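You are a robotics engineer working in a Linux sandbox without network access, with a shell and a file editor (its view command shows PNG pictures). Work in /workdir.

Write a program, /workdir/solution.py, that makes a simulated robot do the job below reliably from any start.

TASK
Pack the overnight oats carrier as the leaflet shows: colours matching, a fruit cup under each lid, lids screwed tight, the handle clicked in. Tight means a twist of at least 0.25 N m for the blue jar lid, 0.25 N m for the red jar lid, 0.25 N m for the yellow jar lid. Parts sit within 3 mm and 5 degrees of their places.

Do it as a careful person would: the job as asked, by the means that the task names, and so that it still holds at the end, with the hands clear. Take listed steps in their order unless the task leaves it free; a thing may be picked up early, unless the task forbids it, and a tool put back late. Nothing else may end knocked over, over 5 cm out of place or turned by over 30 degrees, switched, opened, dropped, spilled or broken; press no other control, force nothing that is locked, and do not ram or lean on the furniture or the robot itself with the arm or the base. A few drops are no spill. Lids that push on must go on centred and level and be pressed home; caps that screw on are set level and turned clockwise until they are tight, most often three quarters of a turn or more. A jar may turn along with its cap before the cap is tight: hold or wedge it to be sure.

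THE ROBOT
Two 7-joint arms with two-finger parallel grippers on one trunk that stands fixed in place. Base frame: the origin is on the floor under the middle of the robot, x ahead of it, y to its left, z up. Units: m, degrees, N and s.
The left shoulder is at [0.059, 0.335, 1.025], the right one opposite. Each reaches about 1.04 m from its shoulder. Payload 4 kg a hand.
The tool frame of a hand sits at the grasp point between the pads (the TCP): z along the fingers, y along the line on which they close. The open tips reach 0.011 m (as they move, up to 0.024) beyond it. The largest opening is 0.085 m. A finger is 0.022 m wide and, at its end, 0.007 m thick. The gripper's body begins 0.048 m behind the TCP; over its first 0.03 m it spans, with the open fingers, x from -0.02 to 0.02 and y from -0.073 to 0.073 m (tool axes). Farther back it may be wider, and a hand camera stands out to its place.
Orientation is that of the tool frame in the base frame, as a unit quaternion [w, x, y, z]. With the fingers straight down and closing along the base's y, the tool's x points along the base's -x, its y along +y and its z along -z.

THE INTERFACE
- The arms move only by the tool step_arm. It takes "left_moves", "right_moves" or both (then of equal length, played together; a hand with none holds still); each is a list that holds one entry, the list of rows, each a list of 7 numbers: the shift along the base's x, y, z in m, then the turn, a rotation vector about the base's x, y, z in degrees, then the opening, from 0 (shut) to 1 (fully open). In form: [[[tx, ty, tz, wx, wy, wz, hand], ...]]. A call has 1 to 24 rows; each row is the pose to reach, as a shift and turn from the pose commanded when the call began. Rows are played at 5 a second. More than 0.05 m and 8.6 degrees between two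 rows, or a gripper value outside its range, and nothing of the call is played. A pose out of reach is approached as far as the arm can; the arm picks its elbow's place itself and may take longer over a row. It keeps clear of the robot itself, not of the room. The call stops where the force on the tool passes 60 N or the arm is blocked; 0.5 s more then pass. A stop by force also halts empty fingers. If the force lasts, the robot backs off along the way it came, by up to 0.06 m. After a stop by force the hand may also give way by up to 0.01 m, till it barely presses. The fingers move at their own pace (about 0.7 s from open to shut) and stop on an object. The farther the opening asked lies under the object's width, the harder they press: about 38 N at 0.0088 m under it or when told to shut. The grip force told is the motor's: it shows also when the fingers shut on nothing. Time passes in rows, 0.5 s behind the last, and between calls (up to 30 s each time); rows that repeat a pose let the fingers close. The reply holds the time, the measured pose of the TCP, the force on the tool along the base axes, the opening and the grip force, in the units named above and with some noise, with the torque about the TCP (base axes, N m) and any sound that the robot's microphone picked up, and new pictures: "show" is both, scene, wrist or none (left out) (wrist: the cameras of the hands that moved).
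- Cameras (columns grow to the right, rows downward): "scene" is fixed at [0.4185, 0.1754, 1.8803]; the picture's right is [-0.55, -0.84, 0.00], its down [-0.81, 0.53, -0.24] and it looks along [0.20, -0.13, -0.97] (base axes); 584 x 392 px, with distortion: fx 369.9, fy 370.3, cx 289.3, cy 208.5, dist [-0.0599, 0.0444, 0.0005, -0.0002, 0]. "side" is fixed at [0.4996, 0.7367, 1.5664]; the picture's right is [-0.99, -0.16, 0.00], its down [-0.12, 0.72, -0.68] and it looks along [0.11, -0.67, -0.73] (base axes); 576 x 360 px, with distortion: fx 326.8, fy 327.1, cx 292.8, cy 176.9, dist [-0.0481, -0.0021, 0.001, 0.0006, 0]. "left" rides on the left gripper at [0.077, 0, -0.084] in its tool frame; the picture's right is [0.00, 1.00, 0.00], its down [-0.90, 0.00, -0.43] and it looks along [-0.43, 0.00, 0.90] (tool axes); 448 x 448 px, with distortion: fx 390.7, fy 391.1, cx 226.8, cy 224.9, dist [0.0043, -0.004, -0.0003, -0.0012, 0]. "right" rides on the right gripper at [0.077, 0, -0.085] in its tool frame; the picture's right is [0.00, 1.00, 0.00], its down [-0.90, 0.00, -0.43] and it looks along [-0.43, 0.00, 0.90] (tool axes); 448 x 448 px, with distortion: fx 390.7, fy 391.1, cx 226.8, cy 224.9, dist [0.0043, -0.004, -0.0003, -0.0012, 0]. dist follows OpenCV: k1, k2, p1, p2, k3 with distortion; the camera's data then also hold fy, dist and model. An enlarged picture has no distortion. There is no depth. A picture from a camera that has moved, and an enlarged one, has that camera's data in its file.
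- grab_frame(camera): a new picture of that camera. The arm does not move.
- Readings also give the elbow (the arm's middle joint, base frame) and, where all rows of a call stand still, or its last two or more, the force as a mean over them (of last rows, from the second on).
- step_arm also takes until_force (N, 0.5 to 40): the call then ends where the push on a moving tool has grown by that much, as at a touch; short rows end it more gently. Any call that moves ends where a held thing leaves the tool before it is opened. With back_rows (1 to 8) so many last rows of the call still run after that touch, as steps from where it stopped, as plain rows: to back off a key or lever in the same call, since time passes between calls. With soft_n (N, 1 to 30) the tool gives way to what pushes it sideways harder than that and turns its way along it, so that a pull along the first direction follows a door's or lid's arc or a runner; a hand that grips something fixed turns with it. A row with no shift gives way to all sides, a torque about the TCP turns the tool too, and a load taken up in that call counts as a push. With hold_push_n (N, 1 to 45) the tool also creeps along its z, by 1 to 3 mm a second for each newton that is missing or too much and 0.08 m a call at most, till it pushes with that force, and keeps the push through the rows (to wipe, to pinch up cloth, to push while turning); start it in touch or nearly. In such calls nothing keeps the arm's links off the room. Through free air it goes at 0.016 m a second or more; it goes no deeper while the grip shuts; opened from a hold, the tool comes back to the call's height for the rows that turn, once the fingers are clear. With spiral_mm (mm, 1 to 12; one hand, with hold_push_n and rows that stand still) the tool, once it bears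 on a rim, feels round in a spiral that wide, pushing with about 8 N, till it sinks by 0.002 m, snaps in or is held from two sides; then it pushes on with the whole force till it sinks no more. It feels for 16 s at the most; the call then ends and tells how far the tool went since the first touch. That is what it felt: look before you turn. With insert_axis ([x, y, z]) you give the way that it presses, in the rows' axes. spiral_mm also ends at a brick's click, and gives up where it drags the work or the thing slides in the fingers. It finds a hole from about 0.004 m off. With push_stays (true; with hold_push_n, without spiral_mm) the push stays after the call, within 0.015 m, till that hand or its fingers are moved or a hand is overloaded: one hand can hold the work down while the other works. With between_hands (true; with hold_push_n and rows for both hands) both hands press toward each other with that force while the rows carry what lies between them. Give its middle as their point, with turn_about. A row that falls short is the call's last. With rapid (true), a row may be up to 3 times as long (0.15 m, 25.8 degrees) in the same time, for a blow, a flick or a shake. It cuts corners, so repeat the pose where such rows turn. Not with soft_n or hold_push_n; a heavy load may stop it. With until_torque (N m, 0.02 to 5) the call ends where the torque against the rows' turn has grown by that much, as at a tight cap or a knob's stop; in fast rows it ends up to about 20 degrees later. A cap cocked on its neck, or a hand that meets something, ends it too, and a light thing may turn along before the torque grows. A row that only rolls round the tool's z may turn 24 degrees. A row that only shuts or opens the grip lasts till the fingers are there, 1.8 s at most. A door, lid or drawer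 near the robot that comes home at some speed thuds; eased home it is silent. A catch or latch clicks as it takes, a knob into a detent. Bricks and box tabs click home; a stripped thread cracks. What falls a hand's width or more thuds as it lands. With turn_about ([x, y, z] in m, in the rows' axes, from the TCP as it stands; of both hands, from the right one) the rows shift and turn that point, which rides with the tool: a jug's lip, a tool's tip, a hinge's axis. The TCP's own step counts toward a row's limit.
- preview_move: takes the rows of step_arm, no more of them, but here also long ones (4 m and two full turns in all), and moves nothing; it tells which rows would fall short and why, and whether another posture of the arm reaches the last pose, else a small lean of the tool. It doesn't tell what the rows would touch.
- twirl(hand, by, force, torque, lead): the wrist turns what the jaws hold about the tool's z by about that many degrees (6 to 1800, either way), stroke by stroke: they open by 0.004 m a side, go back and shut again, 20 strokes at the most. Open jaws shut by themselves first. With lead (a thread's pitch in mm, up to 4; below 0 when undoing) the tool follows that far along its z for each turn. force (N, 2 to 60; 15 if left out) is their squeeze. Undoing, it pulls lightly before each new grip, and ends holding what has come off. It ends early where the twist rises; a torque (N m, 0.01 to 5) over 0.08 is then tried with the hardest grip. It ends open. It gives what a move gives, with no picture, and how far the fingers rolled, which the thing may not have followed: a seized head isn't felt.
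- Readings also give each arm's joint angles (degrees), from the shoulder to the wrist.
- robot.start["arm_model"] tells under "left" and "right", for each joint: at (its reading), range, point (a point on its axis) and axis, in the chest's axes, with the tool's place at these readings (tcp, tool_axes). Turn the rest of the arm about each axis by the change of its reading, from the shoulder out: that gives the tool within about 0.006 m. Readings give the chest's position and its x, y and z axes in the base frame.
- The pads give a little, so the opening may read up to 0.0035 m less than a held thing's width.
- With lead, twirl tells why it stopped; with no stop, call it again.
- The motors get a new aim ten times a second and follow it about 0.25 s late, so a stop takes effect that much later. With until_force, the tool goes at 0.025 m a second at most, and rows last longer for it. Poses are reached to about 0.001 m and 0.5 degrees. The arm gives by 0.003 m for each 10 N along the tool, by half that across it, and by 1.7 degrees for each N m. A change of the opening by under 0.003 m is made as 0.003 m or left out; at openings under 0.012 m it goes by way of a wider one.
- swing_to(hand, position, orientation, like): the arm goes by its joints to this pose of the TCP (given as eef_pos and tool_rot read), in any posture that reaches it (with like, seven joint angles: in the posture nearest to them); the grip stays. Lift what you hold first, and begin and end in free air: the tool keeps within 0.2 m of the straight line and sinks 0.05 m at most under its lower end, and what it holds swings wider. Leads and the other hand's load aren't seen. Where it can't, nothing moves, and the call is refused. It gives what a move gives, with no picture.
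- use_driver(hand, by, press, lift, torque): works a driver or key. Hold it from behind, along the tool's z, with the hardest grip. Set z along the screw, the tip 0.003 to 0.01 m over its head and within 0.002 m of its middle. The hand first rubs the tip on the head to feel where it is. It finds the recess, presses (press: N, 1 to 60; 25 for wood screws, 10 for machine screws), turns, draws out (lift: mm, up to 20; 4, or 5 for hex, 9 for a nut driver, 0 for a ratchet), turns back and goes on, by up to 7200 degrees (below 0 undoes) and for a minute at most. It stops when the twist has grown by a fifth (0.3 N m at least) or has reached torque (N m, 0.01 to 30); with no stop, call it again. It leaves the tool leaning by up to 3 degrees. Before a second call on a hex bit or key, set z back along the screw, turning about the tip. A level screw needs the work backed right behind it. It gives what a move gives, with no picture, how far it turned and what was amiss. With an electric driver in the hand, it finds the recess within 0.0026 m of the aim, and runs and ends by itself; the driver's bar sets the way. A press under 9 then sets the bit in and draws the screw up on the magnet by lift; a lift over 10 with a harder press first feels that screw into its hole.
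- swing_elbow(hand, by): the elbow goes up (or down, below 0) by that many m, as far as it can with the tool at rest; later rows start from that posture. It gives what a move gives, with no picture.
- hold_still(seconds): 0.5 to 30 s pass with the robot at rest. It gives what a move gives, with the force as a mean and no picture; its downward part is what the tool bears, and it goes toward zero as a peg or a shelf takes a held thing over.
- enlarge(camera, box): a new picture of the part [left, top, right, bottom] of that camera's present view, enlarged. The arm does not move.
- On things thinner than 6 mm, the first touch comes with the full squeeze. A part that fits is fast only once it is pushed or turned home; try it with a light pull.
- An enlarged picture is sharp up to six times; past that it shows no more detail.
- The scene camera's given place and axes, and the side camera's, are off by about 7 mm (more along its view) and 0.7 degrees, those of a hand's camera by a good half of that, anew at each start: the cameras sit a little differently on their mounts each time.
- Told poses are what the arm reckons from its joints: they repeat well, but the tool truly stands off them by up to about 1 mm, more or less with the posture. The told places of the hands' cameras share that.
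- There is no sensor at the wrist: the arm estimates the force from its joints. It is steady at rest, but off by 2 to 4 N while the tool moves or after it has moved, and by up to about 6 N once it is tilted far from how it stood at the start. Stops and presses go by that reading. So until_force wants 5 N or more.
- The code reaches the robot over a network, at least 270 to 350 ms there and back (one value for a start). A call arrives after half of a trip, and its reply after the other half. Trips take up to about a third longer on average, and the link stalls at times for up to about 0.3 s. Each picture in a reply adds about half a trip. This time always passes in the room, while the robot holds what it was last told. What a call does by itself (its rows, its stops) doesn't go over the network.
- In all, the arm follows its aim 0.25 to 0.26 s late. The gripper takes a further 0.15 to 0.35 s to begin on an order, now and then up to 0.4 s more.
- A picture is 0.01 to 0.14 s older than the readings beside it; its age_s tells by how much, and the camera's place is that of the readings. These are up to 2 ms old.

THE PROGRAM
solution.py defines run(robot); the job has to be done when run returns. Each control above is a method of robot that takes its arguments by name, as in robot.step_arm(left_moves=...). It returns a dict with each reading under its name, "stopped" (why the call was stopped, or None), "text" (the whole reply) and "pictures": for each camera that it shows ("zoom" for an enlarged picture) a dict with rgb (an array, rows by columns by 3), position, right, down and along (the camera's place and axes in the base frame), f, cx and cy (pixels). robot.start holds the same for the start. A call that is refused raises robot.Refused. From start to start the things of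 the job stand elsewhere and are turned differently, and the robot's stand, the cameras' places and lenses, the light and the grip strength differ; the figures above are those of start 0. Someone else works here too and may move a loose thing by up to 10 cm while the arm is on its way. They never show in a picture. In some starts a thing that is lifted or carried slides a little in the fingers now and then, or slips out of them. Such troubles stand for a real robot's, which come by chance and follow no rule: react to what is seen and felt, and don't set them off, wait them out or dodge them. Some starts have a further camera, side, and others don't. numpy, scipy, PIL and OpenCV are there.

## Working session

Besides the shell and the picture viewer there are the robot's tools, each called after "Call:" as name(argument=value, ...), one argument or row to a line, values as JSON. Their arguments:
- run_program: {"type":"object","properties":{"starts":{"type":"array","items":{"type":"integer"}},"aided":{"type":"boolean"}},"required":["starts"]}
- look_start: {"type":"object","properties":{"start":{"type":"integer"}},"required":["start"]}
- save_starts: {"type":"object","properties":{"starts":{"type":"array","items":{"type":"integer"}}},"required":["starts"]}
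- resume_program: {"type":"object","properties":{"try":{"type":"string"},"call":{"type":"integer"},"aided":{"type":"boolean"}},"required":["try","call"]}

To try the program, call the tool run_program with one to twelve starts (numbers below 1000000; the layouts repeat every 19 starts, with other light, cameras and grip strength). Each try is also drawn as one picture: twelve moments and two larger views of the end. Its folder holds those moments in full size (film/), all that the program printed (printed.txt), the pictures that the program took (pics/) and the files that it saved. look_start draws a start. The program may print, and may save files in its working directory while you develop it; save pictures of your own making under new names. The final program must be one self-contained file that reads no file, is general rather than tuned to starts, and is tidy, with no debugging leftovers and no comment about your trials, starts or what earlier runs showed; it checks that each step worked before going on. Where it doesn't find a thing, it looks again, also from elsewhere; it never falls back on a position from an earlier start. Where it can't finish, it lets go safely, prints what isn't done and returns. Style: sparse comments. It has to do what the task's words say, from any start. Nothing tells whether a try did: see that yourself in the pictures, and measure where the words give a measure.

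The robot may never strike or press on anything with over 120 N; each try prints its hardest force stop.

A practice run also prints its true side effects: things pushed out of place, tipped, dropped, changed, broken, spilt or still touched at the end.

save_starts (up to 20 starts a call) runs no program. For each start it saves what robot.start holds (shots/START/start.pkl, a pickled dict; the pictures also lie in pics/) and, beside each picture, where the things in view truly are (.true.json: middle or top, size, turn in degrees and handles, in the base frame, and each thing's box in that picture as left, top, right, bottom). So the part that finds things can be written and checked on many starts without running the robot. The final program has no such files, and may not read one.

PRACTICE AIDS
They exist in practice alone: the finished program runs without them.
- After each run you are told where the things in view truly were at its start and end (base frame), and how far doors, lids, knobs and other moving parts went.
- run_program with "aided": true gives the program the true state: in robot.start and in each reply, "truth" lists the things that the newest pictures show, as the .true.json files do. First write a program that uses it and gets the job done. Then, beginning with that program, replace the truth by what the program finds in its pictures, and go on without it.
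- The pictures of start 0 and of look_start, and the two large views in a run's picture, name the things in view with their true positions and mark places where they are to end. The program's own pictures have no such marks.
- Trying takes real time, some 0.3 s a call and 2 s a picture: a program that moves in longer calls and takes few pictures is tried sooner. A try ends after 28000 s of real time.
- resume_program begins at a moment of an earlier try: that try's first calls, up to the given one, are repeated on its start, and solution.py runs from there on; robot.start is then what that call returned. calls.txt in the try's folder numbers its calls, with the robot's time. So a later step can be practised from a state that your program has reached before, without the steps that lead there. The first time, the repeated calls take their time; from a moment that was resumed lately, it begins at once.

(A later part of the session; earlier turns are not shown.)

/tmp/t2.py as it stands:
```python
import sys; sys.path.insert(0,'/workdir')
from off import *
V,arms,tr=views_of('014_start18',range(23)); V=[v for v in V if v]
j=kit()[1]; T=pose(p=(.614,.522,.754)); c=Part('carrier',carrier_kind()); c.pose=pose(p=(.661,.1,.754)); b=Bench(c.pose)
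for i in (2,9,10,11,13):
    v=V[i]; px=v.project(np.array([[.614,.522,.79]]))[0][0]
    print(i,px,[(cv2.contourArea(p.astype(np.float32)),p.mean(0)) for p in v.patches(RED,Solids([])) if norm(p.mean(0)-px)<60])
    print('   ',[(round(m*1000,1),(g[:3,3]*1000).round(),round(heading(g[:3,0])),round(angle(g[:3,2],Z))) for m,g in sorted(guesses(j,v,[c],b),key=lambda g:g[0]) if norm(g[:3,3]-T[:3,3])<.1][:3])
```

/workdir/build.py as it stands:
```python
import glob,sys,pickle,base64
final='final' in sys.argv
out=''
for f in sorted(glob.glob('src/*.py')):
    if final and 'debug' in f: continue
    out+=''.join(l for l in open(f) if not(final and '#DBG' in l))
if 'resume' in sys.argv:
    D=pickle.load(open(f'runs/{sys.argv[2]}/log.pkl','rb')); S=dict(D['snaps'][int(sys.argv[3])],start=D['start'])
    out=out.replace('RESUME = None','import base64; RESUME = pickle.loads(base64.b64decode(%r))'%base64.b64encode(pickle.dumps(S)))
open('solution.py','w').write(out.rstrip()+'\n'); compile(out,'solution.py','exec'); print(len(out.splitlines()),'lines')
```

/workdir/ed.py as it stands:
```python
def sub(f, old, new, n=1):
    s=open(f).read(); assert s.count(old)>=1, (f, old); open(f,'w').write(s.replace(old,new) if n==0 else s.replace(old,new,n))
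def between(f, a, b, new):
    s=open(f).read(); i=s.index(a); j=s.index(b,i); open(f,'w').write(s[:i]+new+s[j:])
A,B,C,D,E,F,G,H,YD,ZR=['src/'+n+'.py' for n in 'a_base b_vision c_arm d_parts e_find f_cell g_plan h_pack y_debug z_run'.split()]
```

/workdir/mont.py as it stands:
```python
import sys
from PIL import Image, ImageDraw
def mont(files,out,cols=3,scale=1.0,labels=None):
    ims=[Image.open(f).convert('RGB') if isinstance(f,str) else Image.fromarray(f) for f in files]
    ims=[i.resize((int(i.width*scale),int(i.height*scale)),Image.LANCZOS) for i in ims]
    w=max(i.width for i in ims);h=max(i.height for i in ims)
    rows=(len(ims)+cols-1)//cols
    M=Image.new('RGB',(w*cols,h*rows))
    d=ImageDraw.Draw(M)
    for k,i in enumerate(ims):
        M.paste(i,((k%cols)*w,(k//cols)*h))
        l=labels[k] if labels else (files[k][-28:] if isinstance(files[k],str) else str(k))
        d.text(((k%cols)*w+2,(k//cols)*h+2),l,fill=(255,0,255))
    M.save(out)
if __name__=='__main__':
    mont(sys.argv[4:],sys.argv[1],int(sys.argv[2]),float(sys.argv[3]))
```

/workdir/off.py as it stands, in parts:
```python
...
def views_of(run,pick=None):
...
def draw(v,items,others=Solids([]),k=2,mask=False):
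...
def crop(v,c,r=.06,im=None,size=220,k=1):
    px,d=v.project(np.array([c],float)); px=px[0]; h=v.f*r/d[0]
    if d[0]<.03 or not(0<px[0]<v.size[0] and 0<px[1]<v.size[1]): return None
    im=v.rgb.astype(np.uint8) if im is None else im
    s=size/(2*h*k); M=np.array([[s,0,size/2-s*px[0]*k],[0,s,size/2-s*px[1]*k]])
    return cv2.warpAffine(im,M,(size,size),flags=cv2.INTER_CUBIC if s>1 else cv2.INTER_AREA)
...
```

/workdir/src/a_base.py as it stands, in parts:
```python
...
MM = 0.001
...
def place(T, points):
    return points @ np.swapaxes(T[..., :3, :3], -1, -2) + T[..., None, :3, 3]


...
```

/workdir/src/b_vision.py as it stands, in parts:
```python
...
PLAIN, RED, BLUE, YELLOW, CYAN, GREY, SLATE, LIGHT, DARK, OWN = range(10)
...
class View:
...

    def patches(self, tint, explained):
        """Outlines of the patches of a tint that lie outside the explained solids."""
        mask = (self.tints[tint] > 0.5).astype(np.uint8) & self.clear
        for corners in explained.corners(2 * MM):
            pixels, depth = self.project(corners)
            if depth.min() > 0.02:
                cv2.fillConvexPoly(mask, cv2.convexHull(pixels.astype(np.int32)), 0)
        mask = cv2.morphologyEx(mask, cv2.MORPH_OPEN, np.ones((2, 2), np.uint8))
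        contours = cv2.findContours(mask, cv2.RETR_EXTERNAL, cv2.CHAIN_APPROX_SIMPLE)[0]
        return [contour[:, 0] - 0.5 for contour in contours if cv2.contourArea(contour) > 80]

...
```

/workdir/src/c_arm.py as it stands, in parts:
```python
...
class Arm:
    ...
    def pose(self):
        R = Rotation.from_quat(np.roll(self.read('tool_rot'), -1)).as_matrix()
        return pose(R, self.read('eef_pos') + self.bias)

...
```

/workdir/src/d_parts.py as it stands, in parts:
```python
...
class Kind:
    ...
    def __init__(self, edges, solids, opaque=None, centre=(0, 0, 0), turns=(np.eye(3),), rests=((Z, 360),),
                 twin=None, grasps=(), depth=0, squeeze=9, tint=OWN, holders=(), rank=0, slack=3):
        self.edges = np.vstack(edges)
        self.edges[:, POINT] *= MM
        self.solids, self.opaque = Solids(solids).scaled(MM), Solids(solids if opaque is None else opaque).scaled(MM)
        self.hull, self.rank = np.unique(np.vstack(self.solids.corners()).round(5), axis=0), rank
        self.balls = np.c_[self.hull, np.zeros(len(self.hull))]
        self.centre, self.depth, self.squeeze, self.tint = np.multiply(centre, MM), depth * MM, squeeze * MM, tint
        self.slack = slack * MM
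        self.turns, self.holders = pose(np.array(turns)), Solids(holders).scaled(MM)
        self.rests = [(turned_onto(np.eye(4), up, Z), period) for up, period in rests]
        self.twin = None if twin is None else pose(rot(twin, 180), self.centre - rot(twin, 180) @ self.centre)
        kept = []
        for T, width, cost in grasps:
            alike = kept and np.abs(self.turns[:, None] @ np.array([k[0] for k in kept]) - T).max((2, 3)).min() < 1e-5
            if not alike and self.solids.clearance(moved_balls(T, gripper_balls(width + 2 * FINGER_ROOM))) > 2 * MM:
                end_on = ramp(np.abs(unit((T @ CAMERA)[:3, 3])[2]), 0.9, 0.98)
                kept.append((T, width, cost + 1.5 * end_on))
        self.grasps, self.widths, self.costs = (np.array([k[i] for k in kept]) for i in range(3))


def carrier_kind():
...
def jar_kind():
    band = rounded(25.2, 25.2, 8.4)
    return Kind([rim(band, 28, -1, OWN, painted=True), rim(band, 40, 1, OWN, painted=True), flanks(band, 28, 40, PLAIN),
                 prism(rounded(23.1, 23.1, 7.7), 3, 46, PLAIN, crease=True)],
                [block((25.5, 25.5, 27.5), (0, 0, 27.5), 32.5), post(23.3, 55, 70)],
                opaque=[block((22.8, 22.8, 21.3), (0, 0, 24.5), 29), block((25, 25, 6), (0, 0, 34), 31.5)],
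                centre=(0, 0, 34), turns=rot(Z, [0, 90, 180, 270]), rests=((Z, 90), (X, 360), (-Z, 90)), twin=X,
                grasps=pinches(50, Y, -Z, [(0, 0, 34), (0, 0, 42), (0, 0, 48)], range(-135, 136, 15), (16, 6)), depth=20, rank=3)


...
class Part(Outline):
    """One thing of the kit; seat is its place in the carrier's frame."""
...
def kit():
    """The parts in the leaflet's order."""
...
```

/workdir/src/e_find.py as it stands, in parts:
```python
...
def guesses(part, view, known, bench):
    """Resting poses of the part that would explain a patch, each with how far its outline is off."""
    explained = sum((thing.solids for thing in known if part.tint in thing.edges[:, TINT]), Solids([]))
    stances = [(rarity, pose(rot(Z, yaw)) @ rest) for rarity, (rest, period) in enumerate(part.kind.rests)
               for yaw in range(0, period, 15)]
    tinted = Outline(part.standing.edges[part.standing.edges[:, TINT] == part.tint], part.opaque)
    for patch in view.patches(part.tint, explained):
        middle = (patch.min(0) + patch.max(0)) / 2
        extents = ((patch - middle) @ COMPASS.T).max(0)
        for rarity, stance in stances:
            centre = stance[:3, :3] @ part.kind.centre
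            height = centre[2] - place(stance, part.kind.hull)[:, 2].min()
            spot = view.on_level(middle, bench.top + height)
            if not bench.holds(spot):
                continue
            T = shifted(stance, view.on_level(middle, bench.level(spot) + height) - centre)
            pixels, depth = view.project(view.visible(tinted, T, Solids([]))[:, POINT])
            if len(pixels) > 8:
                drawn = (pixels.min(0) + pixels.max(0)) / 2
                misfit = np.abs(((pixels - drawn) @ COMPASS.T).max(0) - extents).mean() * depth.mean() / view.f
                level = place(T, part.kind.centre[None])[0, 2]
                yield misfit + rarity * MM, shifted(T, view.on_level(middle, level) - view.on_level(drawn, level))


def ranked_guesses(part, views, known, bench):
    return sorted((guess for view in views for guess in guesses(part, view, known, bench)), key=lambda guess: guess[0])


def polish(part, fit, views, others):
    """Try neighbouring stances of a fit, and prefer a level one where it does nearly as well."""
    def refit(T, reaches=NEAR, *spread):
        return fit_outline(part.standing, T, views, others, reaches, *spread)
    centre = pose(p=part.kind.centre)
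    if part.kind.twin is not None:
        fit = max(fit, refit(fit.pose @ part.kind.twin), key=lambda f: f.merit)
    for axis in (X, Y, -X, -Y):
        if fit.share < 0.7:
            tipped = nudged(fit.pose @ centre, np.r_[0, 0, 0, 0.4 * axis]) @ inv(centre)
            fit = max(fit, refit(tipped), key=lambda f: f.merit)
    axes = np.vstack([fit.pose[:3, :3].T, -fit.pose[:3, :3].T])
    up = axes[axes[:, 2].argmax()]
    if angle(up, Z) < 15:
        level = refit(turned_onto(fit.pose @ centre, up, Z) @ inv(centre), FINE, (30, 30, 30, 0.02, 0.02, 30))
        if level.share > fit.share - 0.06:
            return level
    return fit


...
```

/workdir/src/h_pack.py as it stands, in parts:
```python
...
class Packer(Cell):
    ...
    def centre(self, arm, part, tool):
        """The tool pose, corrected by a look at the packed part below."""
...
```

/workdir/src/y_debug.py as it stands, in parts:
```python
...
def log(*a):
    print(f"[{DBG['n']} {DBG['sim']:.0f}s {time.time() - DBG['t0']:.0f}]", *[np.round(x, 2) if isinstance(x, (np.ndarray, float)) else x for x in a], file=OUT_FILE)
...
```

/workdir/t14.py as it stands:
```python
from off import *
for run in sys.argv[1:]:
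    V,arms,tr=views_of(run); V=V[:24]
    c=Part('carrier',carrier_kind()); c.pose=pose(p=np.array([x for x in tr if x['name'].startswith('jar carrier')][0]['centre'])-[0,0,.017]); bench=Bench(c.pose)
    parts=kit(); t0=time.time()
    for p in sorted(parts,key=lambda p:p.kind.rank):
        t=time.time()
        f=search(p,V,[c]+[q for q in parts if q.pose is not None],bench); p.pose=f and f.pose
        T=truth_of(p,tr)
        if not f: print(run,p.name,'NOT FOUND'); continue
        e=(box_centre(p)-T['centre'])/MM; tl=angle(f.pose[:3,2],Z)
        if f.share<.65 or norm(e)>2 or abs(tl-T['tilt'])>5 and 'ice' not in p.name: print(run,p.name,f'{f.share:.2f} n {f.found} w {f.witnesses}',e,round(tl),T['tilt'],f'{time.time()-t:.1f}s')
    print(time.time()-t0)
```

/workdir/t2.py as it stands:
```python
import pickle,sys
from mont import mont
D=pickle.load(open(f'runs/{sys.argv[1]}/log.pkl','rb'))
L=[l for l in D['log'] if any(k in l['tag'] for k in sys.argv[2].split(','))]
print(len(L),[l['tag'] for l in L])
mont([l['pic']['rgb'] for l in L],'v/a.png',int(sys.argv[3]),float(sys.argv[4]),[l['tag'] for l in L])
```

```bash
cd /workdir && cat >> /tmp/t2.py <<'EOF'
v=V[11]; print(v.size)
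for i,(x,y) in ((11,(222,190)),(13,(165,298))):
    v=V[i]; print((v.tints[RED][y-12:y+13:2,x-24:x+25:3]*9).astype(int)); 
    print(v.rgb[y-8:y+8,x].astype(int).tolist())
EOF
python3 /tmp/t2.py | tail -30
```

```text
    []
[448 448]
[[0 0 0 0 1 6 4 0 0 0 0 0 0 0 0 0 0]
 [0 0 0 0 0 0 5 3 0 0 0 0 0 0 0 0 0]
 [0 0 0 0 0 0 0 4 3 0 0 0 0 0 0 0 0]
 [0 0 0 0 0 0 0 0 3 3 0 0 0 0 0 0 0]
 [0 0 0 0 0 0 0 0 0 3 3 0 0 0 0 0 0]
 [0 0 0 0 0 0 0 0 0 0 4 3 0 0 0 0 0]
 [0 0 0 0 0 0 0 0 0 0 0 3 3 0 0 0 0]
 [0 0 0 0 0 0 0 0 0 0 0 0 4 3 0 0 0]
 [0 0 0 0 0 0 0 0 0 0 0 0 0 4 3 0 0]
 [0 0 0 0 0 0 0 0 0 0 0 0 0 0 3 2 0]
 [0 0 0 0 0 0 0 0 0 0 0 0 0 0 0 3 0]
 [0 0 0 0 0 0 0 0 0 0 0 0 0 0 0 1 3]
 [0 0 0 0 0 0 0 0 0 0 0 0 0 0 0 0 5]]
[[47, 22, 11], [49, 21, 8], [48, 22, 7], [48, 26, 11], [51, 37, 20], [57, 48, 31], [59, 55, 38], [58, 58, 42], [56, 58, 42], [59, 61, 44], [83, 85, 65], [134, 134, 111], [181, 179, 153], [201, 198, 170], [204, 200, 170], [203, 198, 167]]
[[0 0 0 0 0 0 0 0 0 0 0 0 0 0 0 0 0]
 [0 0 0 0 0 0 0 0 0 0 0 0 0 3 3 0 0]
 [0 0 0 0 0 0 0 0 0 0 2 4 4 1 0 0 0]
 [0 0 0 0 0 0 0 0 3 5 4 0 0 0 0 0 0]
 [0 0 0 0 0 0 5 7 5 0 0 0 0 0 0 0 0]
 [0 0 0 1 5 7 5 1 0 0 0 0 0 0 0 0 0]
 [0 0 3 8 6 1 0 0 0 0 0 0 0 0 0 0 0]
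 [0 6 4 1 0 0 0 0 0 0 0 0 0 0 0 0 0]
 [8 3 0 0 0 0 0 0 0 0 0 0 0 0 0 0 0]
 [3 0 0 0 0 0 0 0 0 0 0 0 0 0 0 0 0]
 [0 0 0 0 0 0 0 0 0 0 0 0 0 0 0 0 0]
 [0 0 0 0 0 0 0 0 0 0 0 0 0 0 0 0 0]
 [0 0 0 0 0 0 0 0 0 0 0 0 0 0 0 0 0]]
[[174, 146, 121], [191, 141, 113], [193, 117, 87], [189, 99, 67], [193, 109, 78], [197, 136, 106], [192, 153, 123], [187, 161, 130], [201, 182, 149], [232, 217, 182], [247, 236, 199], [245, 234, 197], [234, 223, 186], [226, 215, 179], [225, 215, 179], [226, 219, 184]]
```

```bash
cd /workdir && python3 - <<'EOF'
from ed import *
between(B,"        mask = (self.tints[tint] > 0.5)","        for corners in explained","        mask = (self.tints[tint] > faint).astype(np.uint8) & self.clear\n")
sub(B,"def patches(self, tint, explained):","def patches(self, tint, explained, faint=0.5):")
sub(B,"if cv2.contourArea(contour) > 80]","if cv2.contourArea(contour) > 160 * faint]")
sub(E,"for patch in view.patches(part.tint, explained):","for patch in view.patches(part.tint, explained, part.kind.faint):")
sub(D,"rank=0, slack=3):","rank=0, slack=3, faint=0.5):")
sub(D,"self.slack = slack * MM","self.slack, self.faint = slack * MM, faint")
sub(D,"(16, 6)), depth=20, rank=3)","(16, 6)),\n                depth=20, rank=3, faint=0.2)")
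between(E,"def ranked_guesses(","def polish(",'''def ranked_guesses(part, views, known, bench):
    found = [guess for view in views for guess in guesses(part, view, known, bench)]
    if part.tint == SLATE:
        # The dark sleeve merges with the leaflet's print, so the strip behind the carrier is tried too.
        found += [(0, bench.pose @ pose(p=x * MM * X)) for x in (110, 90, 70, 50)]
    return sorted(found, key=lambda guess: guess[0])


''')
EOF
sed -i 's/V=V\[:24\]/V=V[:21]/; s/views_of(run);/views_of(run,range(21));/' t14.py; (timeout 550 python3 t14.py 014_start18 014_start7 014_start1 > /tmp/o1 2>&1 & timeout 550 python3 t14.py 014_start3 014_start13 011_start10 011_start15 011_start0 > /tmp/o2 2>&1; wait); cat /tmp/o1 /tmp/o2
```

```text
014_start18 red spoon 0.84 n 149.0 w 3 [-1.33  0.54 -1.62] 5 0 0.7s
014_start18 yellow spoon 0.87 n 340.0 w 10 [-0.59  0.68  2.76] 0 0 1.3s
014_start18 handle 0.58 n 650.0 w 10 [-0.25  0.07  0.82] 0 0 10.7s
24.330795288085938
014_start7 yellow lid 0.90 n 455.5 w 7 [0.53 0.47 2.11] 0 0 1.0s
014_start7 handle 0.63 n 687.0 w 14 [ 0.75 -0.85  0.45] 0 0 10.0s
21.412238836288452
014_start1 blue lid 0.84 n 336.0 w 5 [-1.1   0.94  1.58] 0 0 0.7s
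014_start1 yellow jar NOT FOUND
22.326101303100586
014_start3 blue cup 0.73 n 350.5 w 5 [ 1.34  0.42 -2.55] 18 0 0.5s
014_start3 blue spoon 0.75 n 177.0 w 6 [-1.03  0.08 -3.9 ] 3 0 0.7s
21.771300315856934
20.78199076652527
18.710128784179688
16.775283813476562
011_start0 handle 0.60 n 640.0 w 11 [-0.26  0.96  1.14] 0 0 9.6s
22.752124786376953
```

```bash
cd /workdir && python3 build.py
```

```text
1653 lines
```

Call:
run_program(
  starts=[12,3,13,9],
  aided=true,
)

```text
start 12: the program ran to its end; ended at 483 s after 200 calls; force stops 0; side effects: none; picture: runs/015_start12/film.png
truly, at the start (base frame, m): blue oats jar middle [0.815, 0.382, 0.789], turned -148.0 degrees; blueberry cup middle [0.698, 0.214, 0.767], turned -70.0 degrees; blue picnic spoon middle [0.715, -0.25, 0.806], turned -90.0 degrees; red oats jar middle [0.637, 0.412, 0.789], turned -125.0 degrees; raspberry cup middle [0.694, 0.294, 0.767], turned -2.0 degrees; red picnic spoon middle [0.715, -0.305, 0.806], turned -90.0 degrees; yellow oats jar middle [0.625, 0.2, 0.789], turned -90.0 degrees; banana cup middle [0.71, 0.36, 0.767], turned -90.0 degrees; yellow picnic spoon middle [0.715, -0.195, 0.806], turned -90.0 degrees; ice pack middle [0.658, -0.399, 0.783], turned -130.0 degrees; ice pack middle [0.814, 0.229, 0.783], turned -32.0 degrees; blue jar lid middle [0.584, -0.344, 0.768], turned 6.0 degrees; red jar lid middle [0.608, -0.206, 0.768], turned 131.0 degrees; yellow jar lid middle [0.773, -0.317, 0.768], turned 92.0 degrees; carry handle middle [0.8, 0.0, 0.826], turned -90.0 degrees; jar carrier middle [0.661, 0.0, 0.771], turned -90.0 degrees
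truly, at the end (base frame, m): blue oats jar middle [0.648, 0.079, 0.795], turned 83.0 degrees; blueberry cup middle [0.648, 0.079, 0.829], turned 21.0 degrees; blue picnic spoon middle [0.681, -0.262, 0.76], turned -33.0 degrees; red oats jar middle [0.637, 0.412, 0.789], turned -125.0 degrees; raspberry cup middle [0.694, 0.294, 0.767], turned -2.0 degrees; red picnic spoon middle [0.715, -0.305, 0.806], turned -90.0 degrees; yellow oats jar middle [0.625, 0.2, 0.789], turned -90.0 degrees; banana cup middle [0.71, 0.36, 0.767], turned -90.0 degrees; yellow picnic spoon middle [0.715, -0.195, 0.806], turned -90.0 degrees; ice pack middle [0.658, -0.399, 0.783], turned -130.0 degrees; ice pack middle [0.814, 0.229, 0.783], turned -32.0 degrees; blue jar lid middle [0.648, 0.079, 0.83], turned 45.0 degrees; red jar lid middle [0.608, -0.206, 0.768], turned 131.0 degrees; yellow jar lid middle [0.773, -0.317, 0.768], turned 92.0 degrees; carry handle middle [0.8, 0.0, 0.826], turned -90.0 degrees; jar carrier middle [0.667, -0.001, 0.771], turned -94.0 degrees
blue spoon: it is not held in a way that fits
blue spoon: it is not held in a way that fits
blue spoon: no grasp reaches it
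blue spoon: no grasp reaches it
blue spoon: no grasp reaches it
blue spoon: no grasp reaches it

start 3: the program ran to its end; ended at 384 s after 162 calls; force stops 0; side effects: jars spoon0 is still touched; picture: runs/015_start3/film.png
truly, at the start (base frame, m): blue oats jar middle [0.625, 0.39, 0.789], turned -90.0 degrees; blueberry cup middle [0.812, 0.464, 0.767], turned -88.0 degrees; blue picnic spoon middle [0.715, -0.15, 0.806], turned -90.0 degrees; red oats jar middle [0.586, 0.505, 0.789], turned 118.0 degrees; raspberry cup middle [0.71, 0.38, 0.767], turned -90.0 degrees; red picnic spoon middle [0.715, -0.205, 0.806], turned -90.0 degrees; yellow oats jar middle [0.641, 0.316, 0.789], turned -69.0 degrees; banana cup middle [0.722, 0.469, 0.767], turned -63.0 degrees; yellow picnic spoon middle [0.715, -0.095, 0.806], turned -90.0 degrees; ice pack middle [0.759, -0.38, 0.749], turned 14.0 degrees; ice pack middle [0.786, 0.284, 0.783], turned 118.0 degrees; blue jar lid middle [0.606, -0.298, 0.768], turned -111.0 degrees; red jar lid middle [0.635, -0.143, 0.768], turned -25.0 degrees; yellow jar lid middle [0.807, -0.161, 0.768], turned 46.0 degrees; carry handle middle [0.8, 0.1, 0.826], turned -90.0 degrees; jar carrier middle [0.661, 0.1, 0.771], turned -90.0 degrees
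truly, at the end (base frame, m): blue oats jar middle [0.644, 0.178, 0.795], turned -6.0 degrees; blueberry cup middle [0.643, 0.178, 0.829], turned -91.0 degrees; blue picnic spoon middle [0.714, -0.149, 0.845], turned -90.0 degrees; red oats jar middle [0.586, 0.505, 0.789], turned 118.0 degrees; raspberry cup middle [0.71, 0.38, 0.767], turned -90.0 degrees; red picnic spoon middle [0.715, -0.205, 0.806], turned -90.0 degrees; yellow oats jar middle [0.641, 0.316, 0.789], turned -69.0 degrees; banana cup middle [0.722, 0.469, 0.767], turned -63.0 degrees; yellow picnic spoon middle [0.715, -0.095, 0.806], turned -90.0 degrees; ice pack middle [0.759, -0.38, 0.749], turned 14.0 degrees; ice pack middle [0.786, 0.284, 0.783], turned 118.0 degrees; blue jar lid middle [0.644, 0.178, 0.83], turned 27.0 degrees; red jar lid middle [0.635, -0.143, 0.768], turned -25.0 degrees; yellow jar lid middle [0.807, -0.161, 0.768], turned 46.0 degrees; carry handle middle [0.8, 0.1, 0.826], turned -90.0 degrees; jar carrier middle [0.665, 0.1, 0.771], turned -92.0 degrees
blue spoon: it is not held in a way that fits
blue spoon: it is not held in a way that fits
blue spoon: no free way
blue spoon: no free way
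blue spoon: no free way
blue spoon: no free way

start 13: the program ran to its end; ended at 506 s after 212 calls; force stops 0; side effects: none; picture: runs/015_start13/film.png
truly, at the start (base frame, m): blue oats jar middle [0.632, 0.379, 0.789], turned -7.0 degrees; blueberry cup middle [0.801, 0.233, 0.767], turned -54.0 degrees; blue picnic spoon middle [0.715, -0.2, 0.806], turned -90.0 degrees; red oats jar middle [0.609, 0.46, 0.789], turned -85.0 degrees; raspberry cup middle [0.727, 0.322, 0.767], turned -160.0 degrees; red picnic spoon middle [0.715, -0.255, 0.806], turned -90.0 degrees; yellow oats jar middle [0.642, 0.239, 0.789], turned -20.0 degrees; banana cup middle [0.713, 0.4, 0.767], turned 73.0 degrees; yellow picnic spoon middle [0.715, -0.145, 0.806], turned -90.0 degrees; ice pack middle [0.699, -0.397, 0.769], turned -177.0 degrees; ice pack middle [0.813, 0.412, 0.783], turned -54.0 degrees; blue jar lid middle [0.775, -0.326, 0.768], turned 0.0 degrees; red jar lid middle [0.627, -0.216, 0.768], turned -120.0 degrees; yellow jar lid middle [0.784, -0.221, 0.768], turned 4.0 degrees; carry handle middle [0.8, 0.05, 0.826], turned -90.0 degrees; jar carrier middle [0.661, 0.05, 0.771], turned -90.0 degrees
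truly, at the end (base frame, m): blue oats jar middle [0.648, 0.129, 0.795], turned 82.0 degrees; blueberry cup middle [0.648, 0.129, 0.829], turned 28.0 degrees; blue picnic spoon middle [0.667, -0.186, 0.76], turned -176.0 degrees; red oats jar middle [0.609, 0.46, 0.789], turned -85.0 degrees; raspberry cup middle [0.727, 0.322, 0.767], turned -160.0 degrees; red picnic spoon middle [0.715, -0.255, 0.806], turned -90.0 degrees; yellow oats jar middle [0.642, 0.239, 0.789], turned -20.0 degrees; banana cup middle [0.713, 0.4, 0.767], turned 73.0 degrees; yellow picnic spoon middle [0.715, -0.145, 0.806], turned -90.0 degrees; ice pack middle [0.699, -0.397, 0.769], turned -177.0 degrees; ice pack middle [0.813, 0.412, 0.783], turned -54.0 degrees; blue jar lid middle [0.648, 0.129, 0.83], turned 109.0 degrees; red jar lid middle [0.627, -0.216, 0.768], turned -120.0 degrees; yellow jar lid middle [0.784, -0.221, 0.768], turned 4.0 degrees; carry handle middle [0.8, 0.05, 0.826], turned -90.0 degrees; jar carrier middle [0.666, 0.05, 0.771], turned -95.0 degrees
blue spoon: it is not held in a way that fits
blue spoon: it is not held in a way that fits
blue spoon: no grasp reaches it
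blue spoon: no grasp reaches it
blue spoon: no grasp reaches it
blue spoon: no grasp reaches it

start 9: the program ran to its end; ended at 697 s after 298 calls; force stops 0; side effects: none; picture: runs/015_start9/film.png
truly, at the start (base frame, m): blue oats jar middle [0.784, 0.437, 0.765], turned -28.0 degrees; blueberry cup middle [0.807, 0.133, 0.767], turned 131.0 degrees; blue picnic spoon middle [0.715, -0.3, 0.806], turned -90.0 degrees; red oats jar middle [0.518, 0.287, 0.765], turned -5.0 degrees; raspberry cup middle [0.665, 0.22, 0.767], turned -138.0 degrees; red picnic spoon middle [0.715, -0.355, 0.806], turned -90.0 degrees; yellow oats jar middle [0.51, 0.149, 0.765], turned -90.0 degrees; banana cup middle [0.71, 0.31, 0.767], turned -90.0 degrees; yellow picnic spoon middle [0.715, -0.245, 0.806], turned -90.0 degrees; ice pack middle [0.652, -0.445, 0.783], turned 92.0 degrees; ice pack middle [0.757, 0.244, 0.783], turned -177.0 degrees; blue jar lid middle [0.583, -0.455, 0.768], turned -54.0 degrees; red jar lid middle [0.641, -0.365, 0.768], turned -83.0 degrees; yellow jar lid middle [0.788, -0.334, 0.768], turned -51.0 degrees; carry handle middle [0.8, -0.05, 0.826], turned -90.0 degrees; jar carrier middle [0.661, -0.05, 0.771], turned -90.0 degrees
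truly, at the end (base frame, m): blue oats jar middle [0.64, 0.022, 0.795], turned 173.0 degrees; blueberry cup middle [0.641, 0.022, 0.829], turned -162.0 degrees; blue picnic spoon middle [0.687, 0.019, 0.812], turned -93.0 degrees; red oats jar middle [0.518, 0.287, 0.765], turned -5.0 degrees; raspberry cup middle [0.665, 0.22, 0.767], turned -138.0 degrees; red picnic spoon middle [0.683, -0.059, 0.812], turned -93.0 degrees; yellow oats jar middle [0.51, 0.149, 0.765], turned -90.0 degrees; banana cup middle [0.71, 0.31, 0.767], turned -90.0 degrees; yellow picnic spoon middle [0.771, -0.227, 0.76], turned 177.0 degrees; ice pack middle [0.652, -0.445, 0.783], turned 92.0 degrees; ice pack middle [0.757, 0.244, 0.783], turned -177.0 degrees; blue jar lid middle [0.64, 0.022, 0.83], turned 166.0 degrees; red jar lid middle [0.641, -0.365, 0.768], turned -83.0 degrees; yellow jar lid middle [0.788, -0.334, 0.768], turned -51.0 degrees; carry handle middle [0.8, -0.05, 0.826], turned -90.0 degrees; jar carrier middle [0.66, -0.057, 0.771], turned -93.0 degrees
yellow spoon: it does not go in
yellow spoon: it does not go in
yellow spoon: no grasp reaches it
yellow spoon: no grasp reaches it
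yellow spoon: no grasp reaches it
yellow spoon: no grasp reaches it
```

```bash
cd /workdir; for s in 12 3 13 9; do echo == $s; grep -E "ROLL|TRUTH|EXTRA|FASTENED|steady|crack" runs/015_start$s/out.txt | sed -E "s/blue oats //; s/blue jar //; s/jar carrier/car/; s/stopped in row/row/; s/\(left hand\): the torque grew by the amount asked//" | cut -c1-170; done
```

```text
== 12
[105 241s 397]    steady right [   0. -124.   38.] [ 0.  0. -1.]
[113 256s 439] TRUTH [('jar', 90.0, [0.637, 0.078, 0.795]), ('lid', -113.0, [0.637, 0.078, 0.835]), ('car', -90.0, [0.661, 0.0, 0.771])]
[114 265s 482] ROLL 289.7 289.7 z [638.07  78.15 850.03] T [ 0.12 -0.13  0.14] [ 0.6 -0.6  0. ] j7 116.0
[119 282s 545] ROLL 235.0 524.7 z [637.37  77.45 847.53] T [ 0.25 -0.05  0.28] [ 0.6 -0.6  0. ] j7 96.6
[120 288s 575] ROLL 37.3 562.0 z [639.67  78.75 846.43] T [ 0.17 -0.28  0.13] [ 0.6 -0.6  0. ] j7 129.3
[121 288s 577] TRUTH [('jar', 86.0, [0.64, 0.079, 0.795]), ('lid', 54.0, [0.64, 0.079, 0.83]), ('car', -91.0, [0.663, 0.0, 0.771])]
[122 290s 584] EXTRA 0.55 1.31 846.33 [ 0.13 -0.38  0.09] row 3 ; the commanded pose is now the measured one
[123 290s 586] TRUTH [('jar', 85.0, [0.642, 0.078, 0.795]), ('lid', 53.0, [0.642, 0.079, 0.83]), ('car', -91.0, [0.664, 0.0, 0.771])]
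[124 291s 594] EXTRA 0.7 1.53 846.32 [ 0.18 -0.3   0.14] row 3 ; the commanded pose is now the measured one
[125 291s 596] TRUTH [('jar', 85.0, [0.642, 0.079, 0.795]), ('lid', 52.0, [0.642, 0.079, 0.83]), ('car', -92.0, [0.664, 0.0, 0.771])]
[126 293s 604] EXTRA 0.9 2.11 846.32 [ 0.2  -0.44  0.18] row 3 ; the commanded pose is now the measured one
[127 293s 606] TRUTH [('jar', 84.0, [0.644, 0.079, 0.795]), ('lid', 50.0, [0.644, 0.079, 0.83]), ('car', -93.0, [0.665, 0.0, 0.771])]
[128 297s 622] EXTRA 1.2 12.04 845.52 [-0.03 -0.21  0.9 ] None
[129 297s 624] TRUTH [('jar', 82.0, [0.647, 0.079, 0.795]), ('lid', 44.0, [0.647, 0.079, 0.83]), ('car', -94.0, [0.666, 0.0, 0.771])]
[146 346s 696] FASTENED blue lid True False 0.0
== 3
[105 249s 398]    steady right [   0.   -127.88   37.49] [ 0.    0.26 -0.97]
[113 264s 444] TRUTH [('jar', 0.0, [0.638, 0.178, 0.795]), ('lid', -135.0, [0.638, 0.178, 0.835]), ('car', -90.0, [0.661, 0.1, 0.771])]
[114 273s 487] ROLL 289.9 289.9 z [639.66 177.31 850.39] T [0.08 0.2  0.11] [-0.2 -0.5  1. ] j7 112.4
[119 290s 558] ROLL 235.0 524.9 z [638.56 177.11 848.69] T [0.   0.38 0.07] [-0.2 -0.5  1. ] j7 96.5
[120 294s 579] ROLL 25.5 550.4 z [638.06 177.31 848.49] T [ 0.24  0.26 -0.02] [-0.2 -0.5  1. ] j7 117.9
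[121 294s 580] TRUTH [('jar', -4.0, [0.638, 0.178, 0.795]), ('lid', 35.0, [0.638, 0.178, 0.83]), ('car', -90.0, [0.662, 0.1, 0.771])]
[122 295s 588] EXTRA 0.55 1.02 848.5 [0.11 0.1  0.02] row 3 ; the commanded pose is now the measured one
[123 295s 590] TRUTH [('jar', -4.0, [0.639, 0.178, 0.795]), ('lid', 34.0, [0.639, 0.178, 0.83]), ('car', -91.0, [0.662, 0.1, 0.771])]
[124 297s 596] EXTRA 0.7 1.85 848.4 [ 0.12  0.17 -0.03] row 3 ; the commanded pose is now the measured one
[125 297s 598] TRUTH [('jar', -4.0, [0.64, 0.178, 0.795]), ('lid', 32.0, [0.64, 0.178, 0.83]), ('car', -91.0, [0.663, 0.1, 0.771])]
[126 299s 606] EXTRA 0.9 2.15 848.42 [0.09 0.18 0.12] row 3 ; the commanded pose is now the measured one
[127 299s 608] TRUTH [('jar', -5.0, [0.642, 0.178, 0.795]), ('lid', 30.0, [0.642, 0.178, 0.83]), ('car', -92.0, [0.664, 0.1, 0.771])]
[128 303s 626] EXTRA 1.2 12.98 848.04 [-0.1   0.19  0.54] None
[129 303s 628] TRUTH [('jar', -6.0, [0.643, 0.178, 0.795]), ('lid', 27.0, [0.643, 0.178, 0.83]), ('car', -92.0, [0.664, 0.1, 0.771])]
[146 353s 704] FASTENED blue lid True False 0.0
== 13
[114 261s 428]    steady right [   0.   -127.88   37.49] [ 0.    0.26 -0.97]
[122 278s 470] TRUTH [('jar', 90.0, [0.638, 0.129, 0.795]), ('lid', -47.0, [0.638, 0.129, 0.835]), ('car', -90.0, [0.661, 0.05, 0.771])]
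[123 287s 510] ROLL 289.7 289.7 z [638.07 129.59 850.75] T [0.13 0.24 0.02] [-0.2 -3.5  2.6] j7 123.2
[128 304s 586] ROLL 235.0 524.7 z [638.77 129.09 849.75] T [ 0.06 -0.1   0.27] [-0.2 -3.5  2.6] j7 90.6
[129 308s 611] ROLL 28.6 553.3 z [638.97 129.29 849.55] T [ 0.21 -0.07  0.13] [-0.2 -3.5  2.6] j7 115.5
[130 308s 613] TRUTH [('jar', 86.0, [0.638, 0.128, 0.795]), ('lid', 120.0, [0.638, 0.128, 0.83]), ('car', -91.0, [0.662, 0.05, 0.771])]
[131 310s 621] EXTRA 0.55 0.76 849.47 [ 0.17 -0.11  0.09] row 3 ; the commanded pose is now the measured one
[132 310s 623] TRUTH [('jar', 86.0, [0.64, 0.128, 0.795]), ('lid', 119.0, [0.64, 0.128, 0.83]), ('car', -91.0, [0.662, 0.05, 0.771])]
[133 312s 631] EXTRA 0.7 1.7 849.62 [0.41 0.04 0.19] row 3 ; the commanded pose is now the measured one
[134 312s 632] TRUTH [('jar', 85.0, [0.641, 0.129, 0.795]), ('lid', 118.0, [0.641, 0.129, 0.83]), ('car', -92.0, [0.663, 0.05, 0.771])]
[135 314s 641] EXTRA 0.9 1.45 849.55 [0.25 0.04 0.13] row 4 ; the commanded pose is now the measured one
[136 314s 643] TRUTH [('jar', 85.0, [0.642, 0.129, 0.795]), ('lid', 116.0, [0.642, 0.129, 0.83]), ('car', -92.0, [0.663, 0.05, 0.771])]
[137 316s 652] EXTRA 1.2 3.37 849.69 [ 0.39 -0.01  0.09] row 4 ; the commanded pose is now the measured one
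[138 316s 654] TRUTH [('jar', 83.0, [0.645, 0.129, 0.795]), ('lid', 113.0, [0.645, 0.129, 0.83]), ('car', -93.0, [0.664, 0.05, 0.771])]
[139 318s 666] EXTRA 1.6 3.92 850.01 [ 0.54 -0.1   0.19] row 4 ; the commanded pose is now the measured one
[140 318s 668] TRUTH [('jar', 81.0, [0.648, 0.13, 0.795]), ('lid', 109.0, [0.648, 0.13, 0.83]), ('car', -95.0, [0.666, 0.05, 0.771])]
[157 364s 735] FASTENED blue lid True False 0.0
== 9
[125 290s 482]    steady right [   0. -124.   38.] [ 0.  0. -1.]
[133 306s 527] TRUTH [('jar', -180.0, [0.638, 0.028, 0.795]), ('lid', 4.0, [0.638, 0.028, 0.835]), ('car', -90.0, [0.661, -0.05, 0.771])]
[134 314s 564] ROLL 290.1 290.1 z [638.78  27.54 851.4 ] T [-0.05 -0.24  0.08] [-0.7 -0.2  1.9] j7 127.2
[139 332s 620] ROLL 234.6 524.7 z [637.68  27.24 849.1 ] T [0.23 0.08 0.07] [-0.7 -0.2  1.9] j7 93.2
[140 336s 635] ROLL 27.7 552.4 z [638.38  27.64 848.9 ] T [ 0.2  -0.42 -0.07] [-0.7 -0.2  1.9] j7 117.9
[141 336s 637] TRUTH [('jar', 175.0, [0.64, 0.028, 0.795]), ('lid', 173.0, [0.64, 0.028, 0.83]), ('car', -91.0, [0.663, -0.05, 0.771])]
[142 337s 642] EXTRA 0.55 0.69 848.9 [ 0.12 -0.23 -0.04] row 3 ; the commanded pose is now the measured one
[143 337s 644] TRUTH [('jar', 176.0, [0.64, 0.028, 0.795]), ('lid', 172.0, [0.64, 0.028, 0.83]), ('car', -91.0, [0.663, -0.05, 0.771])]
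[144 339s 649] EXTRA 0.7 2.14 848.81 [ 0.17 -0.08  0.19] row 3 ; the commanded pose is now the measured one
[145 339s 651] TRUTH [('jar', 175.0, [0.642, 0.029, 0.795]), ('lid', 170.0, [0.642, 0.029, 0.83]), ('car', -92.0, [0.664, -0.05, 0.771])]
[146 343s 663] EXTRA 0.9 12.89 847.82 [ 0.37 -0.31  0.37] None
[147 343s 665] TRUTH [('jar', 174.0, [0.643, 0.028, 0.795]), ('lid', 166.0, [0.643, 0.028, 0.83]), ('car', -92.0, [0.664, -0.051, 0.771])]
[164 392s 743] FASTENED blue lid True False 0.0
```

```bash
cd /workdir && grep -vE "  aim " runs/015_start12/out.txt | awk '/SNAP pack blue spoon/,0' | cut -c1-200 | head -24; echo; grep -vE "  aim " runs/015_start9/out.txt | awk '/SNAP pack blue spoon/,0' | cut -c1-180 | head -62
```

```text
[146 346s 696] SNAP pack blue spoon
[151 360s 715] inspect blue spoon v52 share 0.86 n 102 w 2 [ 715.  -248.8  804.9] tilt 0.0 yaw 0.4 err [ 0.   1.2 -1.1] 0
[151 360s 715] plan blue spoon right target 0 of 1 cost 1.2 pick 0.57 g 0.0 [  0.    -7.   100.12] 30.0
[153 366s 723] pick blue spoon v53 share 0.38 n 23 w 1 [ 714.4 -248.5  804.9] tilt 0.1 yaw 0.4 err [-0.6  1.5 -1.1] 0
[154 371s 728]     step_arm right {'until_force': 9} F [ 0.9  0.8 -0.5] T [-0.21  0.12  0.18] gap 12.9 
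[155 372s 733] gripped 6.0 31.0 [1.  1.  0.1]
[157 374s 739] hold blue spoon v54 share 0.61 n 41 w 1 [ 713.2 -247.5  843.3] tilt 0.3 yaw 0.1 err [-0.8  2.5 -0.7] 0
[157 374s 741] slid blue spoon v54 share 0.77 n 48 w 1 [ 713.2 -245.9  844.6] tilt 16.3 yaw -0.3 err [-0.8  4.1  0.6] 0
[157 374s 741]    hold change [-16.3   -0.59   5.48   0.58 -16.28   0.1 ] 6.0
[157 374s 741] TROUBLE blue spoon it is not held in a way that fits
[158 374s 745] hold blue spoon v55 share 0.78 n 47 w 1 [ 713.2 -246.3  844.5] tilt 16.3 yaw -0.3 err [-0.8  3.7 -0.5] 0
[158 374s 745]    hold change [ 0.45  0.01 -0.03  0.05 -0.07  0.01] 6.0
[158 374s 745] TROUBLE blue spoon it is not held in a way that fits
[159 374s 747] hold blue spoon v56 share 0.76 n 47 w 1 [ 713.1 -246.7  844.3] tilt 16.4 yaw -0.3 err [-0.9  3.3 -0.7] 0
[159 374s 747]    hold change [ 0.38 -0.01 -0.01  0.06 -0.01 -0.01] 6.0
[159 374s 747]    align 11.72 16.36
[162 381s 756] hold blue spoon v57 share 0.74 n 46 w 1 [ 713.7 -249.   844.1] tilt 0.2 yaw -0.4 err [-0.3  3.  -0.9] 16
[162 381s 756]    hold change [ 0.49 -0.08 -0.1   0.04 -0.13  0.03] 6.0
[162 381s 756]    align 0.93 0.37
[163 386s 765]     step_arm right {'until_force': 7} F [-0.1  0.5 -0.1] T [-0.02 -0.04  0.09] gap 6.0 stopped in row 15 (right hand): touch
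[163 386s 765]    descent blue spoon left 15.81 xy [-0.58 -0.32]
[165 387s 768] hold blue spoon v58 share 0.74 n 46 w 1 [ 714.4 -249.1  844. ] tilt 0.3 yaw -0.4 err [-0.6  1.9 -1. ] 17
[165 387s 768]    hold change [ 0.5  -0.07 -0.09  0.12 -0.16  0.02] 6.0
[165 387s 768]    align 0.62 0.5

[164 392s 743] SNAP pack blue spoon
[169 404s 761] inspect blue spoon v57 share 0.82 n 97 w 2 [ 715.1 -299.1  806.3] tilt 0.0 yaw 0.3 err [0.1 0.9 0.3] 0
[169 404s 761] plan blue spoon right target 0 of 1 cost 1.12 pick 0.49 g 0.08 [  0.    -4.79 106.16] 20.0
[171 410s 769] pick blue spoon v58 share 0.58 n 35 w 1 [ 714.5 -298.6  806.3] tilt 0.2 yaw 0.1 err [-0.5  1.4  0.3] 0
[172 415s 773]     step_arm right {'until_force': 9} F [ 0.  -1.6  2.3] T [ 0.04 -0.1   0.14] gap 12.9 
[173 416s 777] gripped 5.9 36.6 [ 0.6 -1.6  2.4]
[175 418s 783] hold blue spoon v59 share 0.67 n 43 w 1 [ 713.6 -298.1  844.8] tilt 0.4 yaw -0.2 err [-0.4  1.9 -0.2] 1
[175 418s 783]    hold change [-0.54 -0.21  0.17  0.25  0.21 -0.08] 5.9
[175 418s 783]    align 325.24 2.09
[178 425s 795] hold blue spoon v60 share 0.69 n 42 w 1 [689.1  27.1 849.7] tilt 0.3 yaw -2.3 err [-0.9  3.1  0.7] 1
[178 425s 795]    hold change [-0.33  0.04  0.11  0.17  0.26 -0.1 ] 5.9
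[178 425s 795] track carrier v60 share 0.65 n 114 w 1 [663.8 -50.3 771.3] tilt 0.0 yaw -2.2 err [-0.2 -0.3  0.3] 0
[178 425s 795]    align 1.03 0.29
[179 430s 810]     step_arm right {'until_force': 7} F [-0.7  0.   5.4] T [-0.01  0.07  0.4 ] gap 5.9 
[179 430s 810]    descent blue spoon left -0.05 xy [-0.11  0.75]
[182 433s 820] track carrier v61 share 0.71 n 153 w 1 [663.  -51.4 771.2] tilt 0.0 yaw -2.1 err [0.  0.6 0.2] 0
[182 433s 820] verify blue spoon v61 share 0.52 n 28 w 1 [688.7  27.2 811. ] tilt 0.5 yaw -3.0 err [-0.3  2.2 -1. ] 0
[182 433s 820]    seated 1.79 -1.19 1.06
[182 433s 820] SNAP pack red spoon
[186 441s 831] inspect red spoon v63 share 0.87 n 103 w 2 [ 715.2 -354.6  805.4] tilt 0.0 yaw -0.7 err [ 0.2  0.4 -0.6] 0
[186 441s 831] plan red spoon right target 0 of 1 cost 0.79 pick 0.4 g 0.0 [  0.    -2.43 101.79] 10.0
[188 444s 834] pick red spoon v64 share 0.65 n 39 w 1 [ 714.7 -353.6  805.4] tilt 0.3 yaw -0.9 err [-0.3  1.4 -0.6] 0
[189 448s 838]     step_arm right {'until_force': 9} F [ 0.4 -2.   1.9] T [0.07 0.21 0.25] gap 12.9 
[190 450s 843] gripped 5.9 36.6 [ 1.1 -1.1  2.3]
[192 452s 847] hold red spoon v65 share 0.74 n 48 w 1 [ 714.6 -352.5  844.4] tilt 0.6 yaw -1.3 err [-0.4  3.5 -0.6] 0
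[192 452s 847]    hold change [-0.42 -0.31  0.11  0.16  0.45 -0.  ] 5.9
[192 452s 847]    align 301.19 0.99
[195 458s 859] hold red spoon v66 share 0.57 n 39 w 1 [685.1 -52.8 849.8] tilt 0.6 yaw -2.3 err [-0.9  2.2 -1.2] 1
[195 458s 861] slid red spoon v66 share 0.65 n 46 w 1 [685.3 -59.3 851.8] tilt 14.3 yaw -2.1 err [-0.7 -4.3  0.8] 1
[195 458s 861]    hold change [ 0.5   0.17 -0.08  0.11 -0.42 -0.03] 5.9
[195 458s 861] track carrier v66 share 0.82 n 262 w 1 [662.9 -51.3 771.5] tilt 0.0 yaw -2.1 err [-0.1  0.7  0.5] 0
[195 458s 861]    align 1.52 0.64
[196 465s 880]     step_arm right {'until_force': 7} F [-0.3 -0.1  1.8] T [-0.07  0.03  0.15] gap 5.9 
[196 465s 880]    descent red spoon left -1.65 xy [0.12 0.34]
[199 468s 891] track carrier v67 share 0.80 n 324 w 1 [663.  -52.3 771.4] tilt 0.0 yaw -2.2 err [-1.  -0.3  0.4] 0
[199 468s 891] verify red spoon v67 share 0.46 n 26 w 1 [685.7 -52.2 810.9] tilt 0.1 yaw -2.4 err [-1.3  1.8 -1.1] 0
[205 487s 913] track carrier v69 share 0.85 n 724 w 2 [663.1 -52.2 771.4] tilt 0.0 yaw -2.2 err [-0.9 -0.2  0.4] 0
[205 487s 913] verify red spoon v69 share 0.62 n 68 w 2 [685.8 -53.3 812. ] tilt 0.8 yaw -1.4 err [-1.2  0.7  0. ] 0
[205 487s 913]    seated 0.75 -0.38 1.07
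[205 487s 913] SNAP pack yellow spoon
[211 505s 935] inspect yellow spoon v71 share 0.76 n 90 w 2 [ 715.1 -244.5  807.1] tilt 0.0 yaw 0.3 err [0.1 0.5 1.1] 0
[211 505s 935] plan yellow spoon right target 0 of 1 cost 0.48 pick 0.34 g 0.0 [  0.    -2.43 101.79] 10.0
[213 507s 939] pick yellow spoon v72 share 0.63 n 38 w 1 [ 714.9 -244.   807.1] tilt 0.5 yaw -0.1 err [-0.1  1.   1.1] 0
[214 512s 943]     step_arm right {'until_force': 9} F [ 0.9 -1.6  2.6] T [-0.06  0.07  0.34] gap 13.3 
[215 513s 947] gripped 5.9 36.6 [ 0.8 -1.5  2.5]
[217 515s 952] hold yellow spoon v73 share 0.72 n 46 w 1 [ 714.8 -244.1  844.6] tilt 0.5 yaw -0.2 err [-1.2  0.9  0.6] 0
[217 515s 952]    hold change [-0.15  0.38 -0.1  -0.14 -0.29  0.02] 5.9
[217 515s 952]    align 117.74 2.07
[220 519s 960] hold yellow spoon v74 share 0.57 n 39 w 1 [ 683.1 -132.1  850.4] tilt 0.6 yaw -2.0 err [-0.9 -0.1  1.4] 0
[220 519s 961] slid yellow spoon v74 share 0.70 n 46 w 1 [ 683.1 -136.8  854. ] tilt 10.7 yaw -1.8 err [-0.9 -4.8  5. ] 0
[220 519s 961]    hold change [ -4.74   0.19  -3.95  -0.56 -10.75   0.03] 5.9
[220 519s 961] track carrier v74 share 0.85 n 288 w 1 [663.1 -52.3 771.4] tilt 0.0 yaw -2.2 err [-0.9 -0.3  0.4] 0
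[220 519s 961]    align 15.0 10.65
[223 524s 970] hold yellow spoon v75 share 0.50 n 36 w 1 [ 683.5 -131.4  850. ] tilt 0.1 yaw -2.1 err [-0.5 -4.4  6. ] 11
[223 524s 972] slid yellow spoon v75 share 0.64 n 43 w 1 [ 683.5 -130.6  853.1] tilt 3.2 yaw -2.0 err [-0.5 -3.6  9.1] 11
[223 524s 972]    hold change [-3.41  0.12 -3.24 -0.22 -3.15 -0.01] 5.9
[223 524s 972] track carrier v75 share 0.90 n 270 w 1 [663.1 -53.3 771.2] tilt 0.0 yaw -2.2 err [-0.9 -1.3  0.2] 0
[223 524s 972]    align 3.79 3.17
[225 526s 976] hold yellow spoon v76 share 0.46 n 33 w 1 [ 683.5 -131.6  850. ] tilt 0.1 yaw -2.1 err [-0.5 -2.6  9. ] 14
[225 526s 978] slid yellow spoon v76 share 0.66 n 43 w 1 [ 683.2 -131.6  853.4] tilt 12.3 yaw -2.6 err [-0.8 -2.6 12.4] 14
[225 526s 978]    hold change [-10.6   -0.57  -5.27   0.76 -12.18   0.73] 5.9
[225 526s 978] track carrier v76 share 0.87 n 251 w 1 [663.1 -52.2 771.5] tilt 0.0 yaw -2.2 err [-0.9 -0.2  0.5] 0
```

```bash
cd /workdir && cat > vz.py <<'EOF'
"vz.py cols size radius name what run:view ... ; crops round a part"
from off import *
P={p.name:p for p in kit()}; P['carrier']=Part('carrier',carrier_kind())
ims=[];lab=[]; size=int(sys.argv[2]); r=float(sys.argv[3])
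for a in sys.argv[6:]:
    run,idx=a.split(':'); idx=[int(i) for i in idx.split(',')]
    V,arms,tr=views_of(run,idx)
    for i in idx:
        v=V[i]; F=[(n,T) for what,n,T in v.log['fits'] if sys.argv[4] in n and what in sys.argv[5]]
        n,T=F[0]; c=place(T,P[n].kind.centre[None])[0]
        m=crop(v,c,r,draw(v,[(P[n],T)],k=4),size,4)
        if m is not None: ims.append(m); lab.append(f'{run} v{i}')
mont(ims,'v/a.png',int(sys.argv[1]),1,lab)
EOF
python3 vz.py 4 380 .04 spoon "hold pick inspect" 015_start12:52,53,54 015_start9:59,60,66,73,74
```

```text
(no output)
```

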